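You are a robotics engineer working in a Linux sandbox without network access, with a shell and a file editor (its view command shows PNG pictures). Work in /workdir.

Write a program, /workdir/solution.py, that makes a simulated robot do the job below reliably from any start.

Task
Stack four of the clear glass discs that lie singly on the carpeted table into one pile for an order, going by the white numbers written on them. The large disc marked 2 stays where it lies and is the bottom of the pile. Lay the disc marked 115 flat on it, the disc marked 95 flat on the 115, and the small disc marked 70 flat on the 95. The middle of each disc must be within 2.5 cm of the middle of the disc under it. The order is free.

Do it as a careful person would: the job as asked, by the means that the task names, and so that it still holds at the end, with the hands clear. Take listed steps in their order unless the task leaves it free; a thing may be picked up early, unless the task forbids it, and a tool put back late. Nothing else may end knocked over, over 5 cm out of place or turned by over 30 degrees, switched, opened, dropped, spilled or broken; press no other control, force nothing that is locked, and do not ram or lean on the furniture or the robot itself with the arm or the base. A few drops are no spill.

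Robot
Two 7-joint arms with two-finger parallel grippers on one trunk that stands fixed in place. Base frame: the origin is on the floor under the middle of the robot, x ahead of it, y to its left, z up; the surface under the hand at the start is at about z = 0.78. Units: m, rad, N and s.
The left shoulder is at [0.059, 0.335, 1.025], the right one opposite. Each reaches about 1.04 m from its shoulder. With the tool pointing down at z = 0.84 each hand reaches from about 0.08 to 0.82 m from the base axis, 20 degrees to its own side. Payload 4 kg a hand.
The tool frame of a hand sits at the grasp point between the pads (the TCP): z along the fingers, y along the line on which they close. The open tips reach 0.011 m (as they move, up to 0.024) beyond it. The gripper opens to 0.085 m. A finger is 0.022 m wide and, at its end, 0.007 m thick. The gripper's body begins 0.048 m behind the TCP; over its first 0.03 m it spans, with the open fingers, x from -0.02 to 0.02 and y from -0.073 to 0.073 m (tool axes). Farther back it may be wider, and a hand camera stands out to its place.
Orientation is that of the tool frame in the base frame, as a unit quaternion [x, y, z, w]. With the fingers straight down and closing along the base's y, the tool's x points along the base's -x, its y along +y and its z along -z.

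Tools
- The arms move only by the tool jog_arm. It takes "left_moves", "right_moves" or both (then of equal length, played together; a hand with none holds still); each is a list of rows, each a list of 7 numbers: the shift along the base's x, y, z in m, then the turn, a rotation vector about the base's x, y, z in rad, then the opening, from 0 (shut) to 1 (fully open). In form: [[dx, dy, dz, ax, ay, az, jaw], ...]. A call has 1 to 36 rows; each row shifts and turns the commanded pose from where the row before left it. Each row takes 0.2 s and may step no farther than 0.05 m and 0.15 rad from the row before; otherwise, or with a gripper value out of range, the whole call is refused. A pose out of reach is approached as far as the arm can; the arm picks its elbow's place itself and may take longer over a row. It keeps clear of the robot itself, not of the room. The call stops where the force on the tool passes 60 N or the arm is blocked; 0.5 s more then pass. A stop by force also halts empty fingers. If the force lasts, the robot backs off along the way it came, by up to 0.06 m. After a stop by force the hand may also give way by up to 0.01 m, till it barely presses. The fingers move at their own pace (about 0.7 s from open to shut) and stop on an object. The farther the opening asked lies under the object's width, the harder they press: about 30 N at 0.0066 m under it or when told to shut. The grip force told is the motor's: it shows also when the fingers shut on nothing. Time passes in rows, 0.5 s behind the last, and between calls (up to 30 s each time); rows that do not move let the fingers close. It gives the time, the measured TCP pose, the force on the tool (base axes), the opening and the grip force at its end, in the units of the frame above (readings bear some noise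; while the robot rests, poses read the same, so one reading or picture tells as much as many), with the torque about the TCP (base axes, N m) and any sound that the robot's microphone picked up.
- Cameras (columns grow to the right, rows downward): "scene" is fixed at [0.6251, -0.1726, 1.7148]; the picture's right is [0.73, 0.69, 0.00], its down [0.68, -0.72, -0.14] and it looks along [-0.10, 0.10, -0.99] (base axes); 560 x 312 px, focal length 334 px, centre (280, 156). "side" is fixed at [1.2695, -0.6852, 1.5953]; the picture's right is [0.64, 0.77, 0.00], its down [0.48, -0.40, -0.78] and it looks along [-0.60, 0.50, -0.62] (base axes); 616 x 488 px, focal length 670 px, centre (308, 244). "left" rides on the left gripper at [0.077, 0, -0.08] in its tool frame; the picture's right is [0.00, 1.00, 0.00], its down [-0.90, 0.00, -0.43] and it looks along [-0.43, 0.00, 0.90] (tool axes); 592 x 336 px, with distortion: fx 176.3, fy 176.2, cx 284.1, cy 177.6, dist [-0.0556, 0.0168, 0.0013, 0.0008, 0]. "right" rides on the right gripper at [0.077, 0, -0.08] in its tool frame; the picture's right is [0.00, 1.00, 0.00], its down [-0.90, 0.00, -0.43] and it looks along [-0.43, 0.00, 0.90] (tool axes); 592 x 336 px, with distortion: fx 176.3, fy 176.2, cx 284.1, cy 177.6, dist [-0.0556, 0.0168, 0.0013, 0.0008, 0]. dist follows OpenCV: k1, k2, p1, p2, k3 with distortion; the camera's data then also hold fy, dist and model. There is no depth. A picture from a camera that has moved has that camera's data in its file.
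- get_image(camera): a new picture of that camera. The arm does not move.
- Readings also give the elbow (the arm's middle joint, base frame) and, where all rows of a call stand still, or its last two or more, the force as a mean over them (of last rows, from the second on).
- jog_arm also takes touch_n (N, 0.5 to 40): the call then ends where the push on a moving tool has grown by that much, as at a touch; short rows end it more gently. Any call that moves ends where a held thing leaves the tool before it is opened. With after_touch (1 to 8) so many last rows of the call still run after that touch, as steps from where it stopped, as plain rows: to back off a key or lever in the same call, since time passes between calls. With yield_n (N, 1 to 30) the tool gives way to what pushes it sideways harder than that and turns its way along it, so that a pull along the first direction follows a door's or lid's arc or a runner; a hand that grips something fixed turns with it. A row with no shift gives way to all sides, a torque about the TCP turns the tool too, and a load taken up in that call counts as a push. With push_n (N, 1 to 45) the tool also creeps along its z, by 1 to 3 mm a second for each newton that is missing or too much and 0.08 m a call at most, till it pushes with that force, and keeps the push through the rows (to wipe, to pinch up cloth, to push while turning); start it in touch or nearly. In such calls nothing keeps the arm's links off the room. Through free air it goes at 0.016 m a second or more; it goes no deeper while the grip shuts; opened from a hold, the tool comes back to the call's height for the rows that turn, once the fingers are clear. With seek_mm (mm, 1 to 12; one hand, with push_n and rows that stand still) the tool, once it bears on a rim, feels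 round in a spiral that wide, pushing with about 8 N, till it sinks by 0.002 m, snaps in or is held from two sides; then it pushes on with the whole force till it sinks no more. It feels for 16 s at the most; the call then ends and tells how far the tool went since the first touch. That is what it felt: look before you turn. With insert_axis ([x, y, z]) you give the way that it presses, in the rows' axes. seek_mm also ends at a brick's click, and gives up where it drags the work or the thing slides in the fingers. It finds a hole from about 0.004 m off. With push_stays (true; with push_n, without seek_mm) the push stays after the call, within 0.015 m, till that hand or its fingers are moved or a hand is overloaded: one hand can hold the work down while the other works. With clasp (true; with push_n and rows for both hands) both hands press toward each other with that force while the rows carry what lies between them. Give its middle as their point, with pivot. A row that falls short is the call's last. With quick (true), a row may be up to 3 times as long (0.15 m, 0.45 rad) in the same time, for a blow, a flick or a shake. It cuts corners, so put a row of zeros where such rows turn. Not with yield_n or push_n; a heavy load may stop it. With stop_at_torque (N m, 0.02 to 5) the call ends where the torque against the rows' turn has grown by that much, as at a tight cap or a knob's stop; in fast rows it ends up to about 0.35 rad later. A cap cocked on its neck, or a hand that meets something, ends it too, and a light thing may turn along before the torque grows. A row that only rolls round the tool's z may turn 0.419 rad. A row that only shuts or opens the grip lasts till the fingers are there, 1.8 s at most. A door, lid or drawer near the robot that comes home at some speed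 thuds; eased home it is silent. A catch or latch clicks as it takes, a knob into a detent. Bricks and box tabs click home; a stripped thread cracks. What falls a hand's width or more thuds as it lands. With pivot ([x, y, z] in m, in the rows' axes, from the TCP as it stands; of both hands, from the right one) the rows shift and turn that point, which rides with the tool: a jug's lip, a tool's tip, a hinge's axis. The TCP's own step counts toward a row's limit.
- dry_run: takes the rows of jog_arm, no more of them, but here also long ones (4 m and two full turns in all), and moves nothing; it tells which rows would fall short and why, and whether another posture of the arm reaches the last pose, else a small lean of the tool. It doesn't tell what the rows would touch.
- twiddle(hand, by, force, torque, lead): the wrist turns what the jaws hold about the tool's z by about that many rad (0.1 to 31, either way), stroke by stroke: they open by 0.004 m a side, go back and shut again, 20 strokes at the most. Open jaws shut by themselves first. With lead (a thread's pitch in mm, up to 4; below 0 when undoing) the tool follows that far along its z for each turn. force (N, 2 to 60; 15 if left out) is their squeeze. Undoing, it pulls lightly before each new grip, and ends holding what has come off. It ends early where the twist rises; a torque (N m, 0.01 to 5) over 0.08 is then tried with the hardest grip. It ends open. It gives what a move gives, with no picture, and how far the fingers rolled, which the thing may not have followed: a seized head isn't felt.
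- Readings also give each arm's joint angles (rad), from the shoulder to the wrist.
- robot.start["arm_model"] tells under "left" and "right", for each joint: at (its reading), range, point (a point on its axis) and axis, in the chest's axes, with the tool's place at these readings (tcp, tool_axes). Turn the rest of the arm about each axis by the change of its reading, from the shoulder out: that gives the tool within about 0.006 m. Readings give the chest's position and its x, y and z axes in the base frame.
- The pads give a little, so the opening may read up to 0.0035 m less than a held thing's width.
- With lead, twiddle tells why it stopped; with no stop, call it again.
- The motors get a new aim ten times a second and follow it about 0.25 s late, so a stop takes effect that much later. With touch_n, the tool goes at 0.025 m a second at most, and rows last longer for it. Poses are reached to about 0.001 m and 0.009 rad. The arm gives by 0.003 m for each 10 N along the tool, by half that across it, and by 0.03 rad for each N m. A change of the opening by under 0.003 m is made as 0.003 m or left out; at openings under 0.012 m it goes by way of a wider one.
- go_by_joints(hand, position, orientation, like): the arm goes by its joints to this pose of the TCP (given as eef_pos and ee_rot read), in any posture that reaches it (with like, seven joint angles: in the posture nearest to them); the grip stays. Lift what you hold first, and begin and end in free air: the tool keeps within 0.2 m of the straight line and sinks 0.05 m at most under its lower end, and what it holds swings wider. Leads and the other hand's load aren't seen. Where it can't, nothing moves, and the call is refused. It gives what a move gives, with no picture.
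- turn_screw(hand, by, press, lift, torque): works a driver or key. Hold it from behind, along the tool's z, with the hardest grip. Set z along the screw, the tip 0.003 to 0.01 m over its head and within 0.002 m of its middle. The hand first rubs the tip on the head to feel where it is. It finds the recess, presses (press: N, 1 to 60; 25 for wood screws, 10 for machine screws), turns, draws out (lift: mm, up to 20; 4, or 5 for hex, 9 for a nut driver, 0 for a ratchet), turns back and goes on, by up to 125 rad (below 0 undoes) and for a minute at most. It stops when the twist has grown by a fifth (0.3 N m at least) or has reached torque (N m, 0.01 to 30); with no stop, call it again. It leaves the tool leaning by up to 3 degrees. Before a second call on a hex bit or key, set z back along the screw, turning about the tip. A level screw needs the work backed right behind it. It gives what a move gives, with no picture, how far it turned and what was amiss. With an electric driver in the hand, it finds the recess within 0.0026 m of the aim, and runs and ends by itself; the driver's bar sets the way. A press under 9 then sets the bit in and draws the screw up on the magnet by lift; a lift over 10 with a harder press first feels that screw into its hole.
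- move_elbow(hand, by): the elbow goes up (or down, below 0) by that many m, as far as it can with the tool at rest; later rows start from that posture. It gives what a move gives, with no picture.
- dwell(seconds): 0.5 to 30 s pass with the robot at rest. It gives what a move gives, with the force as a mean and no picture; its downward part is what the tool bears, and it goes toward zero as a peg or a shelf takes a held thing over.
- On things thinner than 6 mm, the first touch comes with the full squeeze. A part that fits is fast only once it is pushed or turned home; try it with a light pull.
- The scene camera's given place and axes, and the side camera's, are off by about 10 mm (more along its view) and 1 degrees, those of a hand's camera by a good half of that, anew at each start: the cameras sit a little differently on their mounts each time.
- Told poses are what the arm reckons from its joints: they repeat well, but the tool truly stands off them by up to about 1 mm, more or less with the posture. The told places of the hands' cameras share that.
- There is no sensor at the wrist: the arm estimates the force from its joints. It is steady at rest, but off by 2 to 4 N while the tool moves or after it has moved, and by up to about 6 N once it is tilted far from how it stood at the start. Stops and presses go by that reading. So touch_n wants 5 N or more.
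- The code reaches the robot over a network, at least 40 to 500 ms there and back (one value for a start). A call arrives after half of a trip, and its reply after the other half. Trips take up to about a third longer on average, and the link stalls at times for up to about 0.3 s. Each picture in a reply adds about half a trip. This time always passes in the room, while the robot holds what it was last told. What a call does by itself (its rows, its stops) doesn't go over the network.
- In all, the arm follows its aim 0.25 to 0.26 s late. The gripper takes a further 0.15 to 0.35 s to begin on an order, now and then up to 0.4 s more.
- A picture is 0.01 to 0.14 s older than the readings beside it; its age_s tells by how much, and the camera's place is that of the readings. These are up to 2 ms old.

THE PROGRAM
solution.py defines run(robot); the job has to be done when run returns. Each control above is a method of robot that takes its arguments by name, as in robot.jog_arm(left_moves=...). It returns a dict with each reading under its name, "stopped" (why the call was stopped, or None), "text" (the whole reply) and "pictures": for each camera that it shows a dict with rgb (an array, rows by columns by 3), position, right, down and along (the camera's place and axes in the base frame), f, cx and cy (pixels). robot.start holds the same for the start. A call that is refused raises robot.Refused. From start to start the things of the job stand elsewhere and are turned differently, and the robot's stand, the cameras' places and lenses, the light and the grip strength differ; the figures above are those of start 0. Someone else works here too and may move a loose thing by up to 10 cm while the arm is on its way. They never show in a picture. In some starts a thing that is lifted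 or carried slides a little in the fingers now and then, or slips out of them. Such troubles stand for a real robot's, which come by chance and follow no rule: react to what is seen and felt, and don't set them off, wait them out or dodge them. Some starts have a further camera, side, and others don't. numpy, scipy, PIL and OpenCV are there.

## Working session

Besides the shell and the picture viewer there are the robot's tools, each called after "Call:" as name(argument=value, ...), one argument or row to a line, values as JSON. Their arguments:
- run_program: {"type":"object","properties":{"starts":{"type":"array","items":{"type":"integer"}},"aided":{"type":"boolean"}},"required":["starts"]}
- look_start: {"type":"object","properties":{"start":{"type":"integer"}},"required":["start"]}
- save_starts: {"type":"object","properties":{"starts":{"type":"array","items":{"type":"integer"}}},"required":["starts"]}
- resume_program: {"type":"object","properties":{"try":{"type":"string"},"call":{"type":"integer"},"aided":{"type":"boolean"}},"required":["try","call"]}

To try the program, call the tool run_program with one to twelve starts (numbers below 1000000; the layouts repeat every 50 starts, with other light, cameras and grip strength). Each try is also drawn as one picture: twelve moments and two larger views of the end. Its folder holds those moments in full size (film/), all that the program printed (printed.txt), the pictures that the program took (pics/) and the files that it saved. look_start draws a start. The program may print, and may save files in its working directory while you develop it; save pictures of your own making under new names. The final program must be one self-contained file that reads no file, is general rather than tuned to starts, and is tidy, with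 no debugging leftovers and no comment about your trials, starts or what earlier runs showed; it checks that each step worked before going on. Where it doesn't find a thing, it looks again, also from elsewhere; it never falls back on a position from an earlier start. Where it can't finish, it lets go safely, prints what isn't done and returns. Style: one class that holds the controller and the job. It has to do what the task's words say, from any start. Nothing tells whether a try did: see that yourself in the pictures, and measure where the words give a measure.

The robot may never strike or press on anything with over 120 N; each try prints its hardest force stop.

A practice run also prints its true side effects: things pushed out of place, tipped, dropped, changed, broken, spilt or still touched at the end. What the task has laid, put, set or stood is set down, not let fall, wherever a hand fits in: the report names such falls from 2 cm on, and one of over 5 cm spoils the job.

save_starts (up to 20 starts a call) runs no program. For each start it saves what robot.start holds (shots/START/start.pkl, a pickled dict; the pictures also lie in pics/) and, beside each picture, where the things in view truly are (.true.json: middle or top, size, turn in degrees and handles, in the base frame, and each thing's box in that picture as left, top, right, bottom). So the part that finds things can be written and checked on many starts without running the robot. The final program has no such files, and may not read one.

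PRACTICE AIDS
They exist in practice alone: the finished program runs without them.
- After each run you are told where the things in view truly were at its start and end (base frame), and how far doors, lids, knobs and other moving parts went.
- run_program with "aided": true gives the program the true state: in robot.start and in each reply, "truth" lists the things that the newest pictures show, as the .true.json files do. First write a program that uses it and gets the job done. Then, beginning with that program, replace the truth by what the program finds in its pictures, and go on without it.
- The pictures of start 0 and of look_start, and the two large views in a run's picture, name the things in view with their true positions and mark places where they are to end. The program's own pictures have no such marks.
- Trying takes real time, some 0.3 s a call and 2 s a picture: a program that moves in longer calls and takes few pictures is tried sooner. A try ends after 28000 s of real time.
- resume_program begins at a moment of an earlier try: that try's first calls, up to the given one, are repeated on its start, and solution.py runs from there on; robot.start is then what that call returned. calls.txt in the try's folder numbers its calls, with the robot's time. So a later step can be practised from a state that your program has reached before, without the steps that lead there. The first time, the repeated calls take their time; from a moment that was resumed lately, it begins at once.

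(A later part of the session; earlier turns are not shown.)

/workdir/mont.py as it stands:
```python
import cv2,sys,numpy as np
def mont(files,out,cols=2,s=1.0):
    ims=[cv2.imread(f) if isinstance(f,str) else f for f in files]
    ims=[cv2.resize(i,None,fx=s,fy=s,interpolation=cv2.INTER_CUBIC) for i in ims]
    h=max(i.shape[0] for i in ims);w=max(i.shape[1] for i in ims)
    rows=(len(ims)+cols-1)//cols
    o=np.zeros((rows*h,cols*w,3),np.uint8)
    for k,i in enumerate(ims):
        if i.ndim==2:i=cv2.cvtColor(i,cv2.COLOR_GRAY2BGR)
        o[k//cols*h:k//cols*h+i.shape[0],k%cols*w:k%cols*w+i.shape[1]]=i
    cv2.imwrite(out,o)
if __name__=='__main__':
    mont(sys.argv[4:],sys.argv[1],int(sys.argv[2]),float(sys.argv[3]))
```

```bash
cd /workdir; python3 - <<'E'
import json,glob,pickle
for s in range(30):
    th={}
    for f in glob.glob(f'shots/{s}/pics/*.true.json'):
        for t in json.load(open(f))['things']:
            k=(t['name'],tuple(t.get('centre',[])))
            if k not in th or 'size' in t: th[k]=t
    st=pickle.load(open(f'shots/{s}/start.pkl','rb'))
    print(s,st['left_eef_pos'],st['right_eef_pos'],{c:(p['f']) for c,p in st['pictures'].items()})
    print('   ',' | '.join((f"{t['size'][0]} {t['centre']}" if 'size' in t else str(t)) for t in sorted(th.values(),key=lambda t:-t.get('size',[0])[0])))
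E
```

```text
0 [0.5057, 0.1985, 0.9686] [0.4545, -0.299, 1.0448] {'scene': 333.9, 'right': 176.3, 'left': 176.3, 'side': 670.4}
    0.136 [0.53, 0.0, 0.782] | 0.115 [0.618, -0.301, 0.782] | 0.095 [0.682, 0.129, 0.782] | 0.07 [0.798, -0.058, 0.782]
1 [0.5098, 0.188, 1.0395] [0.4649, -0.2816, 1.0455] {'scene': 299.5, 'right': 176.3, 'left': 176.3, 'side': 670.4}
    0.136 [0.587, -0.034, 0.782] | 0.115 [0.631, -0.284, 0.782] | 0.095 [0.574, 0.157, 0.782] | 0.07 [0.875, -0.085, 0.782]
2 [0.4215, 0.1833, 1.0684] [0.5178, -0.1638, 0.9673] {'scene': 354.4, 'right': 176.3, 'left': 176.3, 'side': 670.4}
    0.136 [0.532, 0.04, 0.782] | 0.115 [0.593, -0.2, 0.782] | 0.095 [0.671, 0.203, 0.782] | 0.07 [0.767, 0.009, 0.782] | {'name': 'curled sandpaper', 'centre': [0.821, -0.382, 0.801], 'corners': [[0.872, -0.385, 0.791], [0.797, -0.338, 0.791], [0.767, -0.385, 0.796], [0.842, -0.431, 0.796]], 'top_z': 0.83, 'own_corners': [[0.858, -0.407, 0.83], [0.783, -0.36, 0.83], [0.792, -0.344, 0.81], [0.867, -0.39, 0.809]], 'lies_open': 0.36, 'box': [52, 395, 120, 469]}
3 [0.501, 0.2107, 1.0352] [0.4949, -0.2251, 1.0121] {'scene': 353.3, 'right': 176.3, 'left': 176.3, 'side': 670.4}
    0.136 [0.606, -0.006, 0.782] | 0.115 [0.672, -0.275, 0.782] | 0.095 [0.608, 0.136, 0.782] | 0.07 [0.864, -0.023, 0.782]
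4 [0.4724, 0.2688, 1.0521] [0.4116, -0.6446, 0.9664] {'scene': 396.4, 'right': 176.3, 'left': 176.3, 'side': 541.3}
    0.136 [0.63, 0.05, 0.782] | 0.115 [0.692, -0.221, 0.782] | 0.095 [0.595, 0.223, 0.782] | 0.07 [0.851, 0.033, 0.782]
5 [0.5271, 0.131, 1.0053] [0.4955, -0.2222, 0.9919] {'scene': 347.0, 'right': 176.3, 'left': 176.3, 'side': 559.1}
    0.136 [0.531, -0.022, 0.782] | 0.115 [0.635, -0.294, 0.782] | 0.095 [0.708, 0.079, 0.782] | 0.07 [0.83, -0.039, 0.782]
6 [0.5224, 0.1493, 0.9847] [0.4658, -0.281, 1.0496] {'scene': 416.7, 'right': 176.3, 'left': 176.3, 'side': 547.7}
    0.136 [0.567, -0.033, 0.782] | 0.115 [0.609, -0.336, 0.782] | 0.095 [0.591, 0.147, 0.782] | 0.07 [0.777, -0.134, 0.782]
7 [0.5086, 0.1913, 0.9859] [0.3606, -0.6952, 1.0002] {'scene': 409.7, 'right': 176.3, 'left': 176.3, 'side': 528.4}
    0.136 [0.592, -0.036, 0.782] | 0.115 [0.707, -0.326, 0.782] | 0.095 [0.576, 0.122, 0.782] | 0.07 [0.825, -0.089, 0.782]
8 [0.4491, 0.099, 1.0384] [0.4701, -0.2727, 1.0291] {'scene': 417.9, 'right': 176.3, 'left': 176.3, 'side': 670.4}
    0.136 [0.58, -0.05, 0.782] | 0.115 [0.657, -0.359, 0.782] | 0.095 [0.563, 0.121, 0.782] | 0.07 [0.773, -0.073, 0.782]
9 [0.4245, 0.1768, 1.0683] [0.4818, -0.2506, 1.0698] {'scene': 331.7, 'right': 176.3, 'left': 176.3, 'side': 670.4}
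    0.136 [0.53, 0.0, 0.782] | 0.115 [0.564, -0.274, 0.782] | 0.095 [0.523, 0.146, 0.782] | 0.07 [0.792, -0.032, 0.782]
10 [0.5049, 0.2012, 1.0178] [0.5281, -0.2686, 0.9879] {'scene': 382.2, 'right': 176.3, 'left': 176.3, 'side': 608.0}
    0.136 [0.58, 0.0, 0.782] | 0.115 [0.659, -0.281, 0.782] | 0.095 [0.606, 0.197, 0.782] | 0.07 [0.828, -0.033, 0.782] | {'name': 'curled sandpaper', 'centre': [0.871, -0.432, 0.801], 'corners': [[0.922, -0.435, 0.791], [0.847, -0.388, 0.791], [0.817, -0.435, 0.796], [0.893, -0.481, 0.796]], 'top_z': 0.83, 'own_corners': [[0.908, -0.457, 0.83], [0.833, -0.41, 0.83], [0.842, -0.394, 0.81], [0.918, -0.44, 0.809]], 'lies_open': 0.36, 'box': [0, 199, 58, 230]}
11 [0.5074, 0.1949, 1.0404] [0.463, -0.2847, 1.0374] {'scene': 363.9, 'right': 176.3, 'left': 176.3, 'side': 643.0}
    0.136 [0.63, 0.0, 0.782] | 0.115 [0.699, -0.226, 0.782] | 0.095 [0.783, 0.094, 0.782] | 0.07 [0.842, -0.042, 0.782]
12 [0.5067, 0.1959, 0.9923] [0.5069, -0.1959, 1.0174] {'scene': 341.1, 'right': 176.3, 'left': 176.3, 'side': 670.4}
    0.136 [0.63, 0.0, 0.782] | 0.115 [0.674, -0.294, 0.782] | 0.095 [0.694, 0.161, 0.782] | 0.07 [0.875, -0.039, 0.782]
13 [0.5107, 0.1862, 1.0301] [0.5497, -0.3092, 0.9792] {'scene': 327.1, 'right': 176.3, 'left': 176.3, 'side': 670.4}
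    0.136 [0.594, -0.059, 0.782] | 0.115 [0.632, -0.276, 0.782] | 0.095 [0.6, 0.09, 0.782] | 0.07 [0.864, -0.08, 0.782] | {'name': 'curled sandpaper', 'centre': [0.871, -0.482, 0.801], 'corners': [[0.922, -0.485, 0.791], [0.847, -0.438, 0.791], [0.817, -0.485, 0.796], [0.893, -0.531, 0.796]], 'top_z': 0.83, 'own_corners': [[0.908, -0.507, 0.83], [0.833, -0.46, 0.83], [0.842, -0.444, 0.81], [0.918, -0.49, 0.809]], 'lies_open': 0.36, 'box': [0, 314, 64, 367]}
14 [0.5392, 0.0701, 1.0483] [0.4665, -0.2784, 1.0429] {'scene': 378.1, 'right': 176.3, 'left': 176.3, 'side': 670.4}
    0.136 [0.58, -0.05, 0.782] | 0.115 [0.661, -0.352, 0.782] | 0.095 [0.729, 0.04, 0.782] | 0.07 [0.78, -0.114, 0.782]
15 [0.5198, 0.1603, 1.0355] [0.4896, -0.2366, 0.9789] {'scene': 326.1, 'right': 176.3, 'left': 176.3, 'side': 670.4}
    0.136 [0.58, 0.0, 0.782] | 0.115 [0.597, -0.284, 0.782] | 0.095 [0.524, 0.196, 0.782] | 0.07 [0.824, -0.037, 0.782]
16 [0.5038, 0.2032, 0.9723] [0.4773, -0.2605, 1.0491] {'scene': 365.6, 'right': 176.3, 'left': 176.3, 'side': 514.2}
    0.136 [0.613, -0.032, 0.782] | 0.115 [0.698, -0.302, 0.782] | 0.095 [0.545, 0.142, 0.782] | 0.07 [0.858, -0.075, 0.782]
17 [0.509, 0.1907, 0.9965] [0.4848, -0.3086, 0.9985] {'scene': 312.4, 'right': 176.3, 'left': 176.3, 'side': 556.1}
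    0.136 [0.501, -0.004, 0.782] | 0.115 [0.57, -0.311, 0.782] | 0.095 [0.575, 0.155, 0.782] | 0.07 [0.786, -0.068, 0.782] | {'name': 'curled sandpaper', 'centre': [0.821, -0.432, 0.801], 'corners': [[0.872, -0.435, 0.791], [0.797, -0.388, 0.791], [0.767, -0.435, 0.796], [0.842, -0.481, 0.796]], 'top_z': 0.83, 'own_corners': [[0.858, -0.457, 0.83], [0.783, -0.41, 0.83], [0.792, -0.394, 0.81], [0.867, -0.44, 0.809]], 'lies_open': 0.36, 'box': [0, 382, 71, 463]} | {'name': 'crumpled tissue', 'centre': [0.734, -0.6, 0.796], 'corners': [[0.758, -0.586, 0.791], [0.705, -0.575, 0.78], [0.703, -0.623, 0.799], [0.756, -0.62, 0.78]], 'top_z': 0.812, 'own_corners': [[0.705, -0.575, 0.78], [0.711, -0.629, 0.792], [0.756, -0.62, 0.78], [0.76, -0.59, 0.79]], 'lies_open': 0.26}
18 [0.5686, 0.2654, 0.9739] [0.5645, -0.2715, 0.9662] {'scene': 395.5, 'right': 176.3, 'left': 176.3, 'side': 586.5}
    0.136 [0.53, 0.0, 0.782] | 0.135 [0.96, 0.31, 0.789] | 0.13 [0.87, 0.47, 0.782] | 0.125 [0.87, 0.467, 0.787] | 0.115 [0.598, -0.275, 0.782] | 0.1 [0.87, 0.464, 0.792] | 0.095 [0.527, 0.145, 0.782] | 0.07 [0.757, -0.018, 0.782] | {'name': 'curled sandpaper', 'centre': [0.821, -0.432, 0.801], 'corners': [[0.872, -0.435, 0.791], [0.797, -0.388, 0.791], [0.767, -0.435, 0.796], [0.843, -0.481, 0.796]], 'top_z': 0.83, 'own_corners': [[0.858, -0.457, 0.83], [0.783, -0.41, 0.83], [0.792, -0.394, 0.81], [0.868, -0.44, 0.809]], 'lies_open': 0.36} | {'name': 'crumpled tissue', 'centre': [0.734, -0.6, 0.796], 'corners': [[0.758, -0.586, 0.791], [0.705, -0.575, 0.78], [0.704, -0.623, 0.799], [0.756, -0.62, 0.78]], 'top_z': 0.812, 'own_corners': [[0.705, -0.575, 0.78], [0.711, -0.629, 0.792], [0.756, -0.62, 0.78], [0.76, -0.59, 0.79]], 'lies_open': 0.26}
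19 [0.4922, 0.2307, 1.0565] [0.4318, -0.1562, 1.0661] {'scene': 428.6, 'right': 176.3, 'left': 176.3, 'side': 670.4}
    0.136 [0.38, 0.0, 0.782] | 0.135 [0.81, 0.31, 0.789] | 0.13 [0.72, 0.47, 0.782] | 0.125 [0.72, 0.467, 0.787] | 0.115 [0.41, -0.2, 0.782] | 0.1 [0.72, 0.464, 0.792] | 0.095 [0.503, 0.174, 0.782] | 0.07 [0.67, -0.035, 0.782]
20 [0.4913, 0.2308, 1.0003] [0.3138, -0.5676, 1.0615] {'scene': 347.2, 'right': 176.3, 'left': 176.3, 'side': 553.4}
    0.136 [0.58, 0.027, 0.782] | 0.115 [0.675, -0.205, 0.782] | 0.095 [0.527, 0.204, 0.782] | 0.07 [0.793, 0.0, 0.782]
21 [0.5236, 0.1469, 0.9963] [0.3848, -0.6733, 0.9935] {'scene': 271.4, 'right': 176.3, 'left': 176.3, 'side': 519.6}
    0.136 [0.63, 0.0, 0.782] | 0.115 [0.727, -0.286, 0.782] | 0.095 [0.617, 0.173, 0.782] | 0.07 [0.892, -0.038, 0.782]
22 [0.5051, 0.2005, 1.0299] [0.5425, -0.2499, 0.9644] {'scene': 316.6, 'right': 176.3, 'left': 176.3, 'side': 670.4}
    0.136 [0.628, 0.04, 0.782] | 0.115 [0.676, -0.214, 0.782] | 0.095 [0.552, 0.219, 0.782] | 0.07 [0.87, 0.024, 0.782] | {'name': 'curled sandpaper', 'centre': [0.871, -0.382, 0.801], 'corners': [[0.922, -0.385, 0.791], [0.847, -0.338, 0.791], [0.817, -0.385, 0.796], [0.893, -0.431, 0.796]], 'top_z': 0.83, 'own_corners': [[0.908, -0.407, 0.83], [0.833, -0.36, 0.83], [0.842, -0.344, 0.81], [0.918, -0.39, 0.809]], 'lies_open': 0.36, 'box': [88, 404, 152, 476]} | {'name': 'crumpled tissue', 'centre': [0.784, -0.55, 0.796], 'corners': [[0.808, -0.536, 0.791], [0.755, -0.525, 0.78], [0.754, -0.573, 0.799], [0.806, -0.57, 0.78]], 'top_z': 0.812, 'own_corners': [[0.755, -0.525, 0.78], [0.761, -0.579, 0.792], [0.806, -0.57, 0.78], [0.81, -0.54, 0.79]], 'lies_open': 0.26, 'box': [0, 402, 32, 435]}
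23 [0.5048, 0.2013, 1.0142] [0.5324, -0.2454, 0.9715] {'scene': 328.4, 'right': 176.3, 'left': 176.3, 'side': 670.4}
    0.136 [0.58, 0.05, 0.782] | 0.115 [0.621, -0.169, 0.782] | 0.095 [0.721, 0.18, 0.782] | 0.07 [0.839, 0.007, 0.782] | {'name': 'curled sandpaper', 'centre': [0.871, -0.382, 0.801], 'corners': [[0.922, -0.385, 0.791], [0.847, -0.338, 0.791], [0.817, -0.385, 0.796], [0.893, -0.431, 0.796]], 'top_z': 0.83, 'own_corners': [[0.908, -0.407, 0.83], [0.833, -0.36, 0.83], [0.842, -0.344, 0.81], [0.918, -0.39, 0.809]], 'lies_open': 0.36} | {'name': 'crumpled tissue', 'centre': [0.784, -0.55, 0.796], 'corners': [[0.808, -0.536, 0.791], [0.755, -0.525, 0.78], [0.754, -0.573, 0.799], [0.806, -0.57, 0.78]], 'top_z': 0.812, 'own_corners': [[0.755, -0.525, 0.78], [0.761, -0.579, 0.792], [0.806, -0.57, 0.78], [0.81, -0.54, 0.79]], 'lies_open': 0.26}
24 [0.4488, 0.1001, 1.0389] [0.5472, -0.2436, 0.9661] {'scene': 345.6, 'right': 176.3, 'left': 176.3, 'side': 670.4}
    0.136 [0.58, 0.0, 0.782] | 0.115 [0.701, -0.283, 0.782] | 0.095 [0.547, 0.146, 0.782] | 0.07 [0.738, -0.077, 0.782] | {'name': 'curled sandpaper', 'centre': [0.871, -0.432, 0.801], 'corners': [[0.922, -0.435, 0.791], [0.847, -0.388, 0.791], [0.817, -0.435, 0.796], [0.893, -0.481, 0.796]], 'top_z': 0.83, 'own_corners': [[0.908, -0.457, 0.83], [0.833, -0.41, 0.83], [0.842, -0.394, 0.81], [0.918, -0.44, 0.809]], 'lies_open': 0.36, 'box': [250, 459, 290, 488]}
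25 [0.4419, 0.1259, 1.0625] [0.4982, -0.3513, 1.0357] {'scene': 304.4, 'right': 176.3, 'left': 176.3, 'side': 577.5}
    0.136 [0.53, -0.05, 0.782] | 0.115 [0.648, -0.307, 0.782] | 0.095 [0.482, 0.123, 0.782] | 0.07 [0.751, -0.068, 0.782] | {'name': 'curled sandpaper', 'centre': [0.821, -0.482, 0.801], 'corners': [[0.872, -0.485, 0.791], [0.797, -0.438, 0.791], [0.767, -0.485, 0.796], [0.842, -0.531, 0.796]], 'top_z': 0.83, 'own_corners': [[0.858, -0.507, 0.83], [0.783, -0.46, 0.83], [0.792, -0.444, 0.81], [0.867, -0.49, 0.809]], 'lies_open': 0.36, 'box': [33, 155, 90, 189]} | {'name': 'crumpled tissue', 'centre': [0.734, -0.65, 0.796], 'corners': [[0.758, -0.636, 0.791], [0.705, -0.625, 0.78], [0.703, -0.673, 0.799], [0.755, -0.67, 0.78]], 'top_z': 0.812, 'own_corners': [[0.705, -0.625, 0.78], [0.711, -0.679, 0.792], [0.755, -0.67, 0.78], [0.76, -0.64, 0.79]], 'lies_open': 0.26, 'box': [91, 115, 119, 136]}
26 [0.5197, 0.1599, 0.9999] [0.381, -0.6775, 0.9945] {'scene': 406.6, 'right': 176.3, 'left': 176.3, 'side': 572.8}
    0.136 [0.58, 0.0, 0.782] | 0.115 [0.72, -0.283, 0.782] | 0.095 [0.58, 0.133, 0.782] | 0.07 [0.808, -0.023, 0.782]
27 [0.4307, 0.1622, 1.0633] [0.557, -0.2885, 0.9637] {'scene': 340.3, 'right': 176.3, 'left': 176.3, 'side': 562.9}
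    0.136 [0.58, -0.05, 0.782] | 0.115 [0.608, -0.333, 0.782] | 0.095 [0.63, 0.105, 0.782] | 0.07 [0.815, -0.087, 0.782] | {'name': 'curled sandpaper', 'centre': [0.871, -0.482, 0.801], 'corners': [[0.922, -0.485, 0.791], [0.847, -0.438, 0.791], [0.817, -0.485, 0.796], [0.892, -0.531, 0.796]], 'top_z': 0.83, 'own_corners': [[0.908, -0.507, 0.83], [0.833, -0.46, 0.83], [0.842, -0.444, 0.81], [0.917, -0.49, 0.809]], 'lies_open': 0.36}
28 [0.4863, 0.2425, 1.023] [0.4938, -0.2259, 0.9848] {'scene': 323.4, 'right': 176.3, 'left': 176.3, 'side': 605.9}
    0.136 [0.58, 0.0, 0.782] | 0.115 [0.612, -0.233, 0.782] | 0.095 [0.669, 0.158, 0.782] | 0.07 [0.872, -0.02, 0.782]
29 [0.5257, 0.1371, 0.9828] [0.5711, -0.2588, 0.9661] {'scene': 326.2, 'right': 176.3, 'left': 176.3, 'side': 670.4}
    0.136 [0.63, 0.0, 0.782] | 0.115 [0.661, -0.276, 0.782] | 0.095 [0.718, 0.141, 0.782] | 0.07 [0.89, -0.033, 0.782] | {'name': 'curled sandpaper', 'centre': [0.921, -0.432, 0.801], 'corners': [[0.972, -0.435, 0.791], [0.897, -0.388, 0.791], [0.867, -0.435, 0.796], [0.942, -0.481, 0.796]], 'top_z': 0.83, 'own_corners': [[0.958, -0.457, 0.83], [0.883, -0.41, 0.83], [0.892, -0.394, 0.81], [0.967, -0.44, 0.809]], 'lies_open': 0.36}
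```

```bash
cd /workdir; python3 mont.py v/a.png 3 1.1 shots/{2,4,9,13,17,18,19,21,25,12,6,28}/pics/000_scene.png; python3 mont.py v/b.png 3 1.1 shots/{2,4,9,13,17,18,19,21,25,12,6,28}/pics/000_left.png
```

```text
(no output)
```

View /workdir/v/a.png

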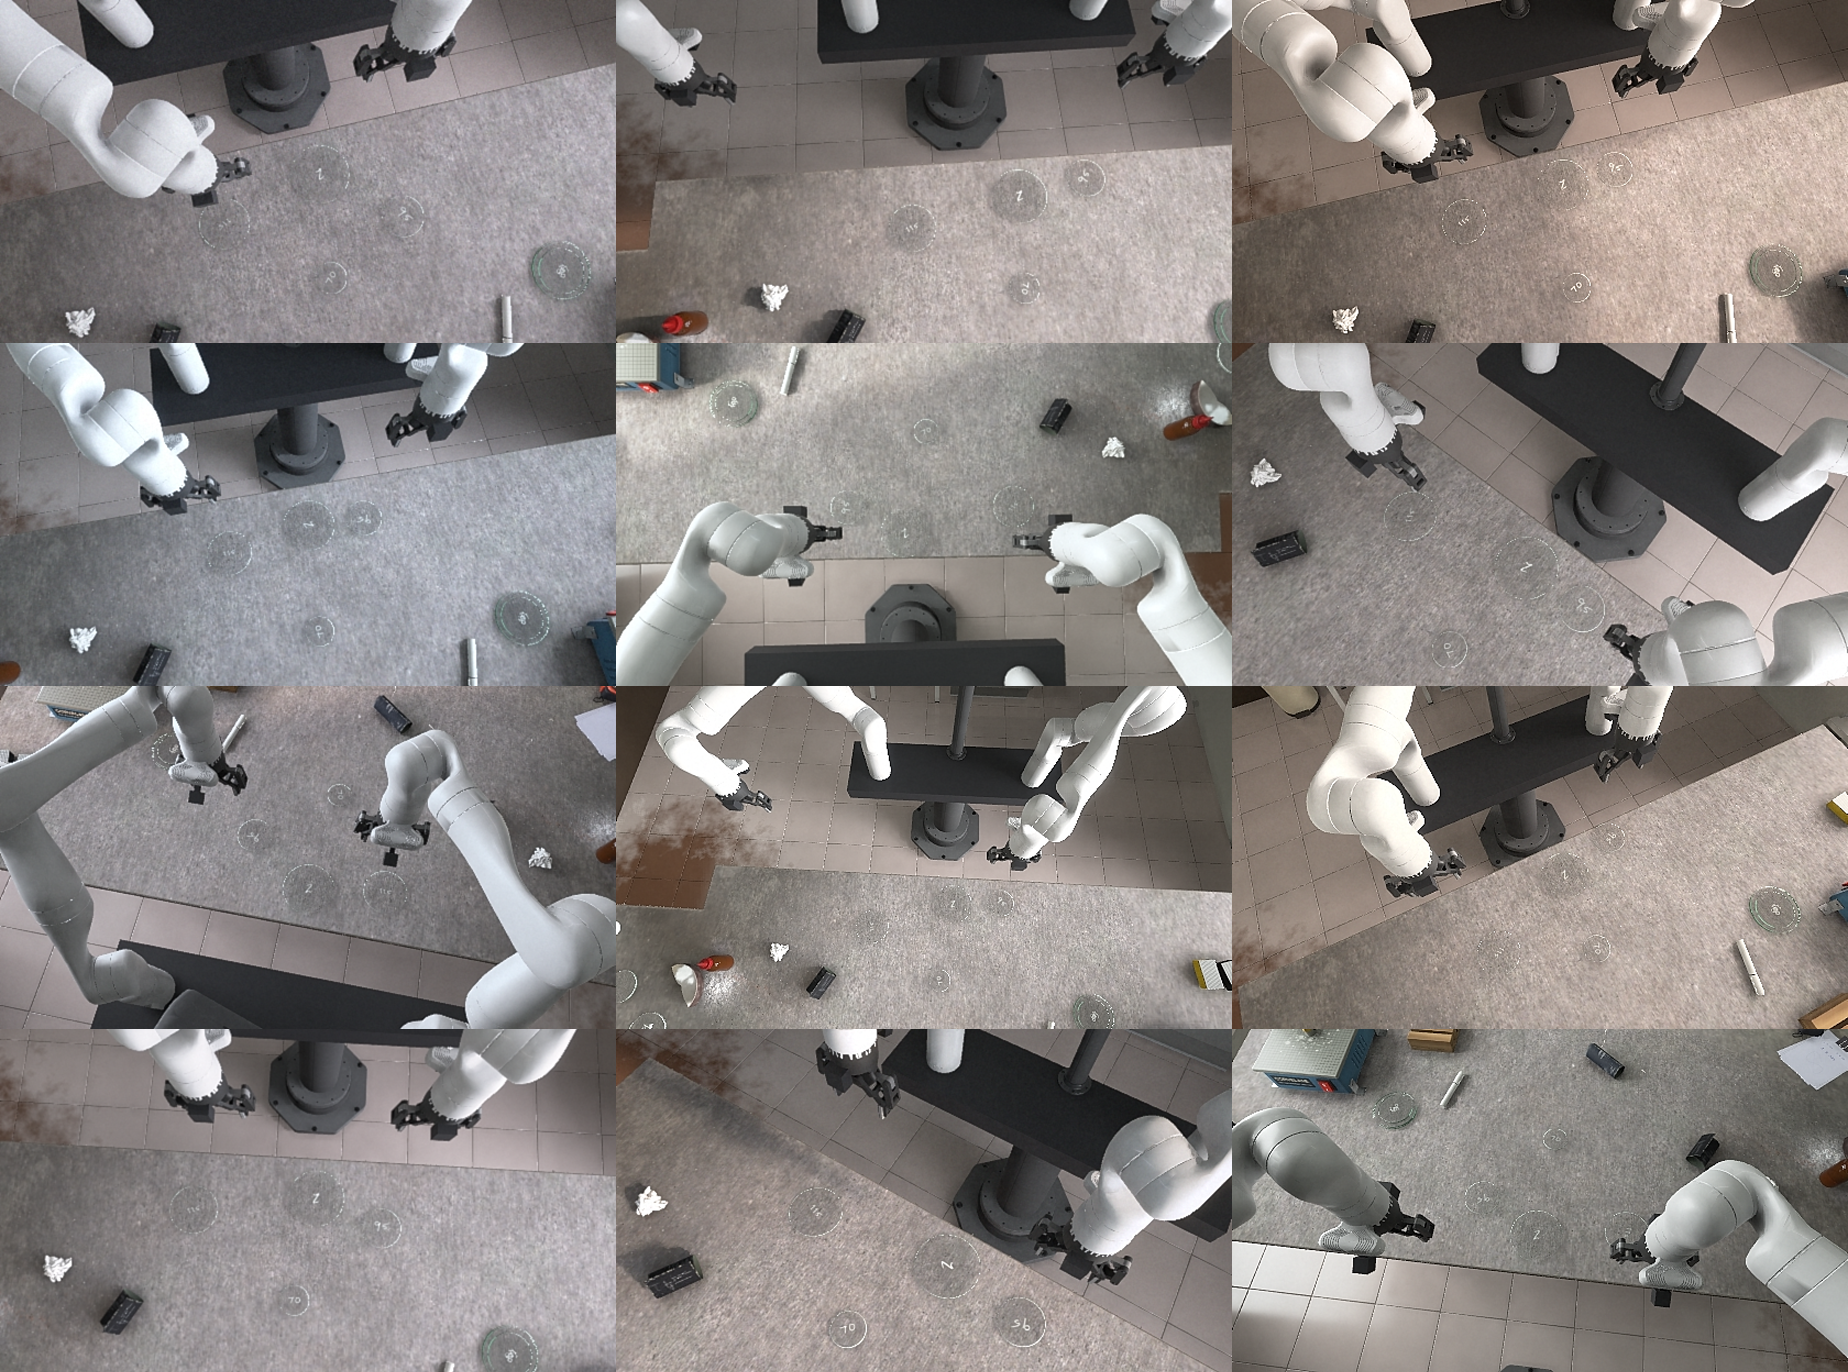

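View /workdir/v/b.png

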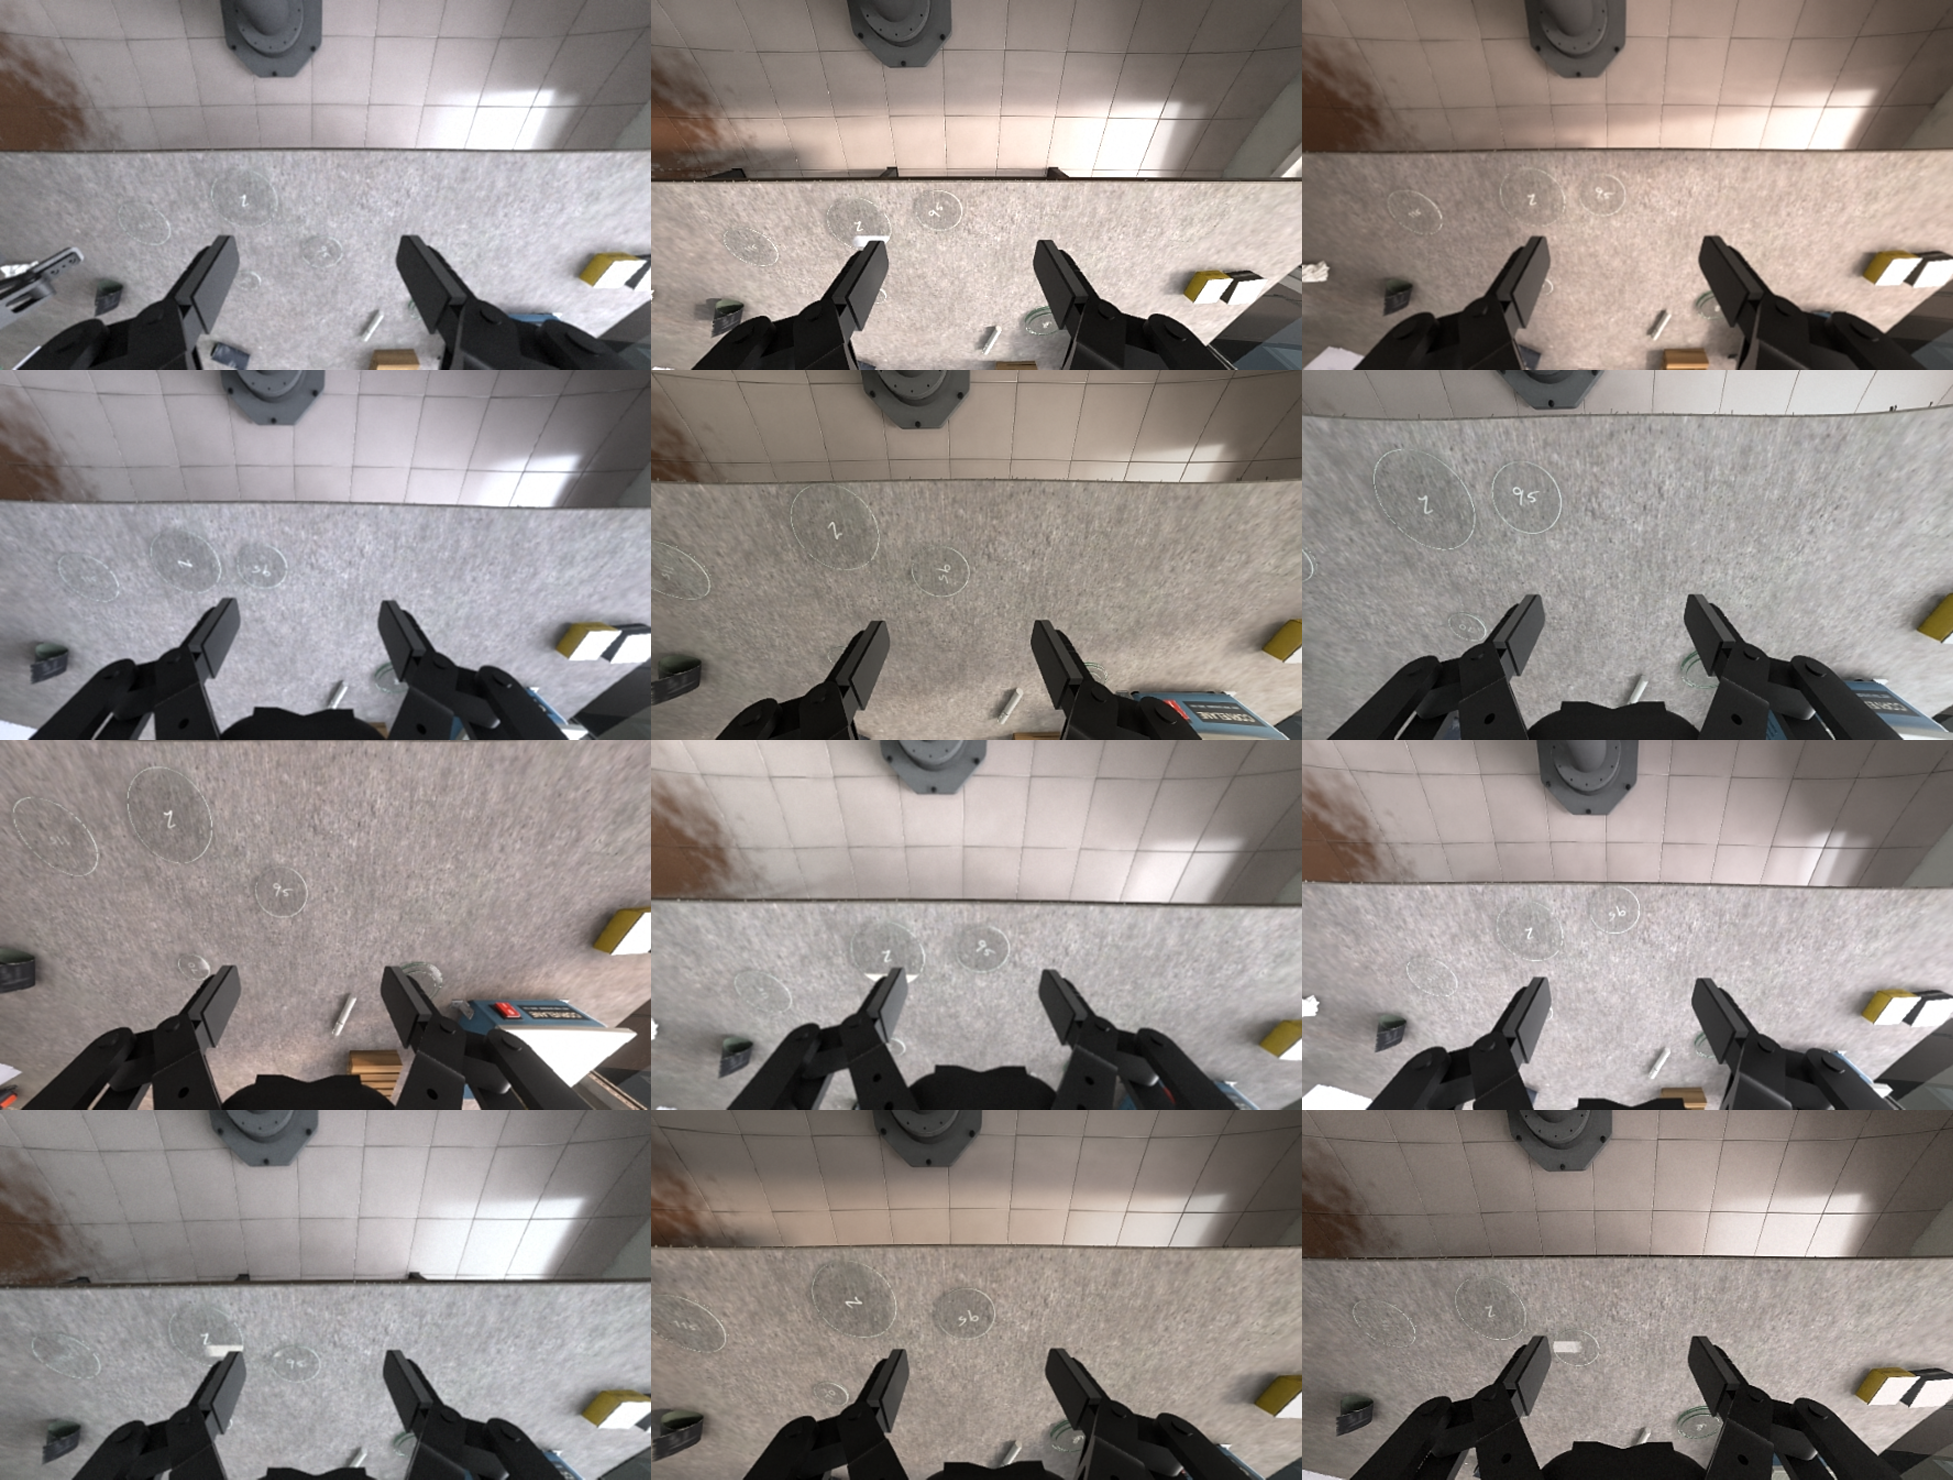

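```bash
cd /workdir; python3 - <<'E'
import cv2,json,numpy as np
from mont import mont
ims=[]
for s in [0,2,4,5,9,10,13,17]:
    ims.append(cv2.imread(f'shots/{s}/pics/000_side.png'))
mont(ims,'v/a.png',4,0.8)
E
```

```text
(no output)
```

View /workdir/v/a.png

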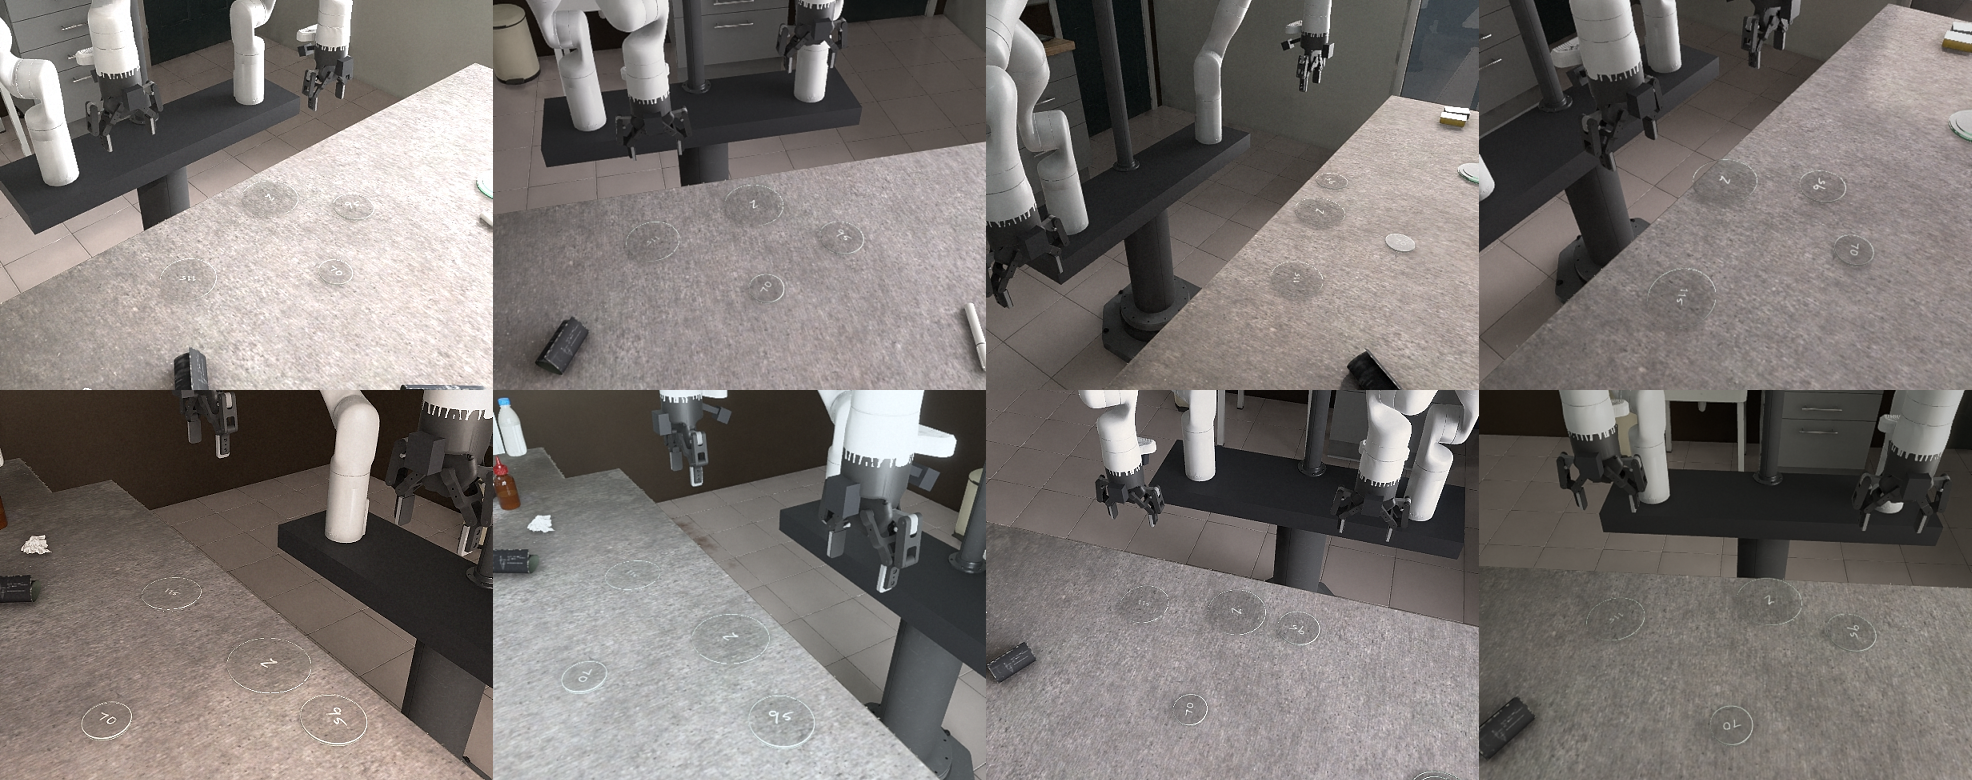

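```bash
cd /workdir; cat > lib.py <<'E'
import numpy as np, cv2, pickle
from scipy.spatial.transform import Rotation as Rot
def down(yaw=0., lean=0., roll=0.):
    """tool down; yaw = heading of tool -x; lean>0 tips point toward heading."""
    return Rot.from_euler('z',yaw)*Rot.from_euler('y',np.pi-lean)*Rot.from_euler('x',roll)
class B:
    def __init__(s,robot):
        s.r=robot; s.last=robot.start; s.jaw={'left':1.,'right':1.}
    def pos(s,h): return np.array(s.last[h+'_eef_pos'])
    def rot(s,h): return Rot.from_quat(s.last[h+'_ee_rot'])
    def rows(s,tg,step=0.04,astep=0.14,n=None,hold=0):
        d={}
        N=1
        for h,(p,R,j) in tg.items():
            dp=np.zeros(3) if p is None else np.array(p)-s.pos(h)
            dr=np.zeros(3) if R is None else (R*s.rot(h).inv()).as_rotvec()
            d[h]=(dp,dr,s.jaw[h] if j is None else j)
            N=max(N,int(np.ceil(np.linalg.norm(dp)/step)),int(np.ceil(np.linalg.norm(dr)/astep)))
        N=n or N
        return {h+'_moves':[[*map(float,dp/N),*map(float,dr/N),float(j)]]*N+[[0,0,0,0,0,0,float(j)]]*hold for h,(dp,dr,j) in d.items()}
    def go(s,tg,step=0.04,astep=0.14,n=None,hold=0,**kw):
        rw=s.rows(tg,step,astep,n,hold)
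        for h,t in tg.items():
            if t[2] is not None: s.jaw[h]=t[2]
        s.last=s.r.jog_arm(**rw,**kw)
        return s.last
    def show(s,tag=''):
        l=s.last
        print(tag,'t',l['time_s'],'stop',l['stopped'])
        for h in('left','right'):
            print('   ',h,l[h+'_eef_pos'],'F',l[h+'_force'],'T',l[h+'_wrist_torque'],'op',l[h+'_opening'],l[h+'_grip_force'],'q',l[h+'_joint angles'])
E
cat > solution.py <<'E'
import sys; sys.path.insert(0,'/workdir')
from lib import *
def run(robot):
    b=B(robot)
    r=b.go({'left':([0.53,0.15,0.92],down(-np.pi/2),0.4),'right':([0.53,-0.15,0.92],down(np.pi/2),0.4)})
    print(r['text']); print(r.keys(), r['pictures'].keys())
    for lean in [0,5,10,15,20,30]:
        b.go({'left':([0.53,0.12,0.92],down(-np.pi/2,np.radians(lean)),0.4),'right':([0.53,-0.12,0.92],down(np.pi/2,np.radians(lean)),0.4)})
        b.show(lean)
        rw=b.rows({'left':([0.53,0.03,0.92],None,None),'right':([0.53,-0.03,0.92],None,None)},n=30)
        r=robot.dry_run(**rw)
        print(lean,r['text'],r.keys())
    r=b.go({'left':([0.53,0.12,0.92],down(-np.pi/2,0.1),0.4),'right':([0.53,-0.12,0.92],down(np.pi/2,0.1),0.4)})
    for c in ['side','scene','left','right']:
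        r=robot.get_image(camera=c); print(r['text'],r.keys())
E
```

```text
(no output)
```

Call:
run_program(
  starts=[0],
  aided=true,
)

```text
start 0: the program ran to its end; ended at 10 s after 18 calls; force stops 0; side effects: none; picture: runs/003_start0/film.png
truly, at the start (base frame, m): raw glass disc middle [0.618, -0.301, 0.782], turned -134.0 degrees; raw glass disc middle [0.53, 0.0, 0.782], turned -90.0 degrees; seamed glass disc middle [0.682, 0.129, 0.782], turned 64.0 degrees; seamed glass disc middle [0.798, -0.058, 0.782], turned 0.0 degrees
truly, at the end (base frame, m): raw glass disc middle [0.618, -0.301, 0.782], turned -134.0 degrees; raw glass disc middle [0.53, 0.0, 0.782], turned -90.0 degrees; seamed glass disc middle [0.682, 0.129, 0.782], turned 64.0 degrees; seamed glass disc middle [0.798, -0.058, 0.782], turned 0.0 degrees; curled sandpaper middle [0.821, -0.432, 0.801], its own corners [[0.858, -0.457, 0.83], [0.783, -0.41, 0.83], [0.792, -0.394, 0.81], [0.867, -0.44, 0.809]], 36% lying open
p 0.0337 0.1 q [-0.202, 1.431, -2.04, 1.501, 1.452, 2.039, 3.065]
    right [0.5136, -0.1725, 0.9409] F [0.0, -1.0, -1.1] T [-0.15, -0.07, 0.17] op 0.0343 0.0 q [-0.248, 1.4, -2.046, 1.536, 1.407, 2.039, 3.065]
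5 every row is in reach dict_keys(['stopped', 'text', 'every row is in reach', 'truth', 'pictures'])
10 t 5.7 stop None
    left [0.521, 0.1542, 0.9276] F [1.4, 0.6, -0.8] T [0.03, 0.34, -0.01] op 0.0337 0.1 q [-0.199, 1.443, -2.058, 1.515, 1.466, 2.047, 3.061]
    right [0.5132, -0.1697, 0.9391] F [-0.8, -0.4, -1.9] T [-0.24, -0.31, 0.12] op 0.0341 0.0 q [-0.239, 1.417, -2.063, 1.546, 1.422, 2.049, 3.061]
10 every row is in reach dict_keys(['stopped', 'text', 'every row is in reach', 'truth', 'pictures'])
15 t 6.6 stop None
    left [0.52, 0.1522, 0.9277] F [1.4, 1.2, -0.9] T [-0.07, 0.36, -0.04] op 0.0337 0.1 q [-0.201, 1.443, -2.059, 1.524, 1.466, 2.04, 3.063]
    right [0.5126, -0.1673, 0.9385] F [-0.9, 0.2, -1.4] T [-0.34, -0.38, 0.15] op 0.0343 0.0 q [-0.243, 1.421, -2.066, 1.553, 1.422, 2.039, 3.058]
15 left hand would fall short: row 29 (row 29: the arm would meet the other arm; short by 0.004 m and 0.0 rad; another posture of the arm reaches the last pose) dict_keys(['stopped', 'text', 'left hand would fall short', 'truth', 'pictures'])
20 t 7.6 stop None
    left [0.5189, 0.1519, 0.9268] F [2.4, 0.4, -1.2] T [0.05, 0.48, -0.02] op 0.0337 0.0 q [-0.199, 1.463, -2.084, 1.532, 1.478, 2.053, 3.058]
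    right [0.5119, -0.1657, 0.9383] F [-0.3, 0.0, -1.6] T [-0.25, -0.24, 0.12] op 0.0341 0.2 q [-0.237, 1.433, -2.086, 1.562, 1.435, 2.049, 3.058]
20 right hand would fall short: row 30 (row 30: the arm would meet the other arm; short by 0.004 m and 0.0 rad; another posture of the arm reaches the last pose) dict_keys(['stopped', 'text', 'right hand would fall short', 'truth', 'pictures'])
30 t 8.5 stop None
    left [0.5184, 0.1499, 0.9265] F [1.2, 0.0, 0.0] T [0.12, 0.33, 0.0] op 0.0337 0.1 q [-0.209, 1.47, -2.096, 1.541, 1.477, 2.04, 3.065]
    right [0.5113, -0.1635, 0.937] F [-0.5, -0.7, 1.2] T [-0.19, -0.28, 0.07] op 0.0343 0.1 q [-0.239, 1.449, -2.107, 1.571, 1.443, 2.051, 3.058]
30 every row is in reach dict_keys(['stopped', 'text', 'every row is in reach', 'truth', 'pictures'])
taken dict_keys(['stopped', 'text', 'taken', 'truth', 'pictures'])
taken dict_keys(['stopped', 'text', 'taken', 'truth', 'pictures'])
taken dict_keys(['stopped', 'text', 'taken', 'truth', 'pictures'])
taken dict_keys(['stopped', 'text', 'taken', 'truth', 'pictures'])
```

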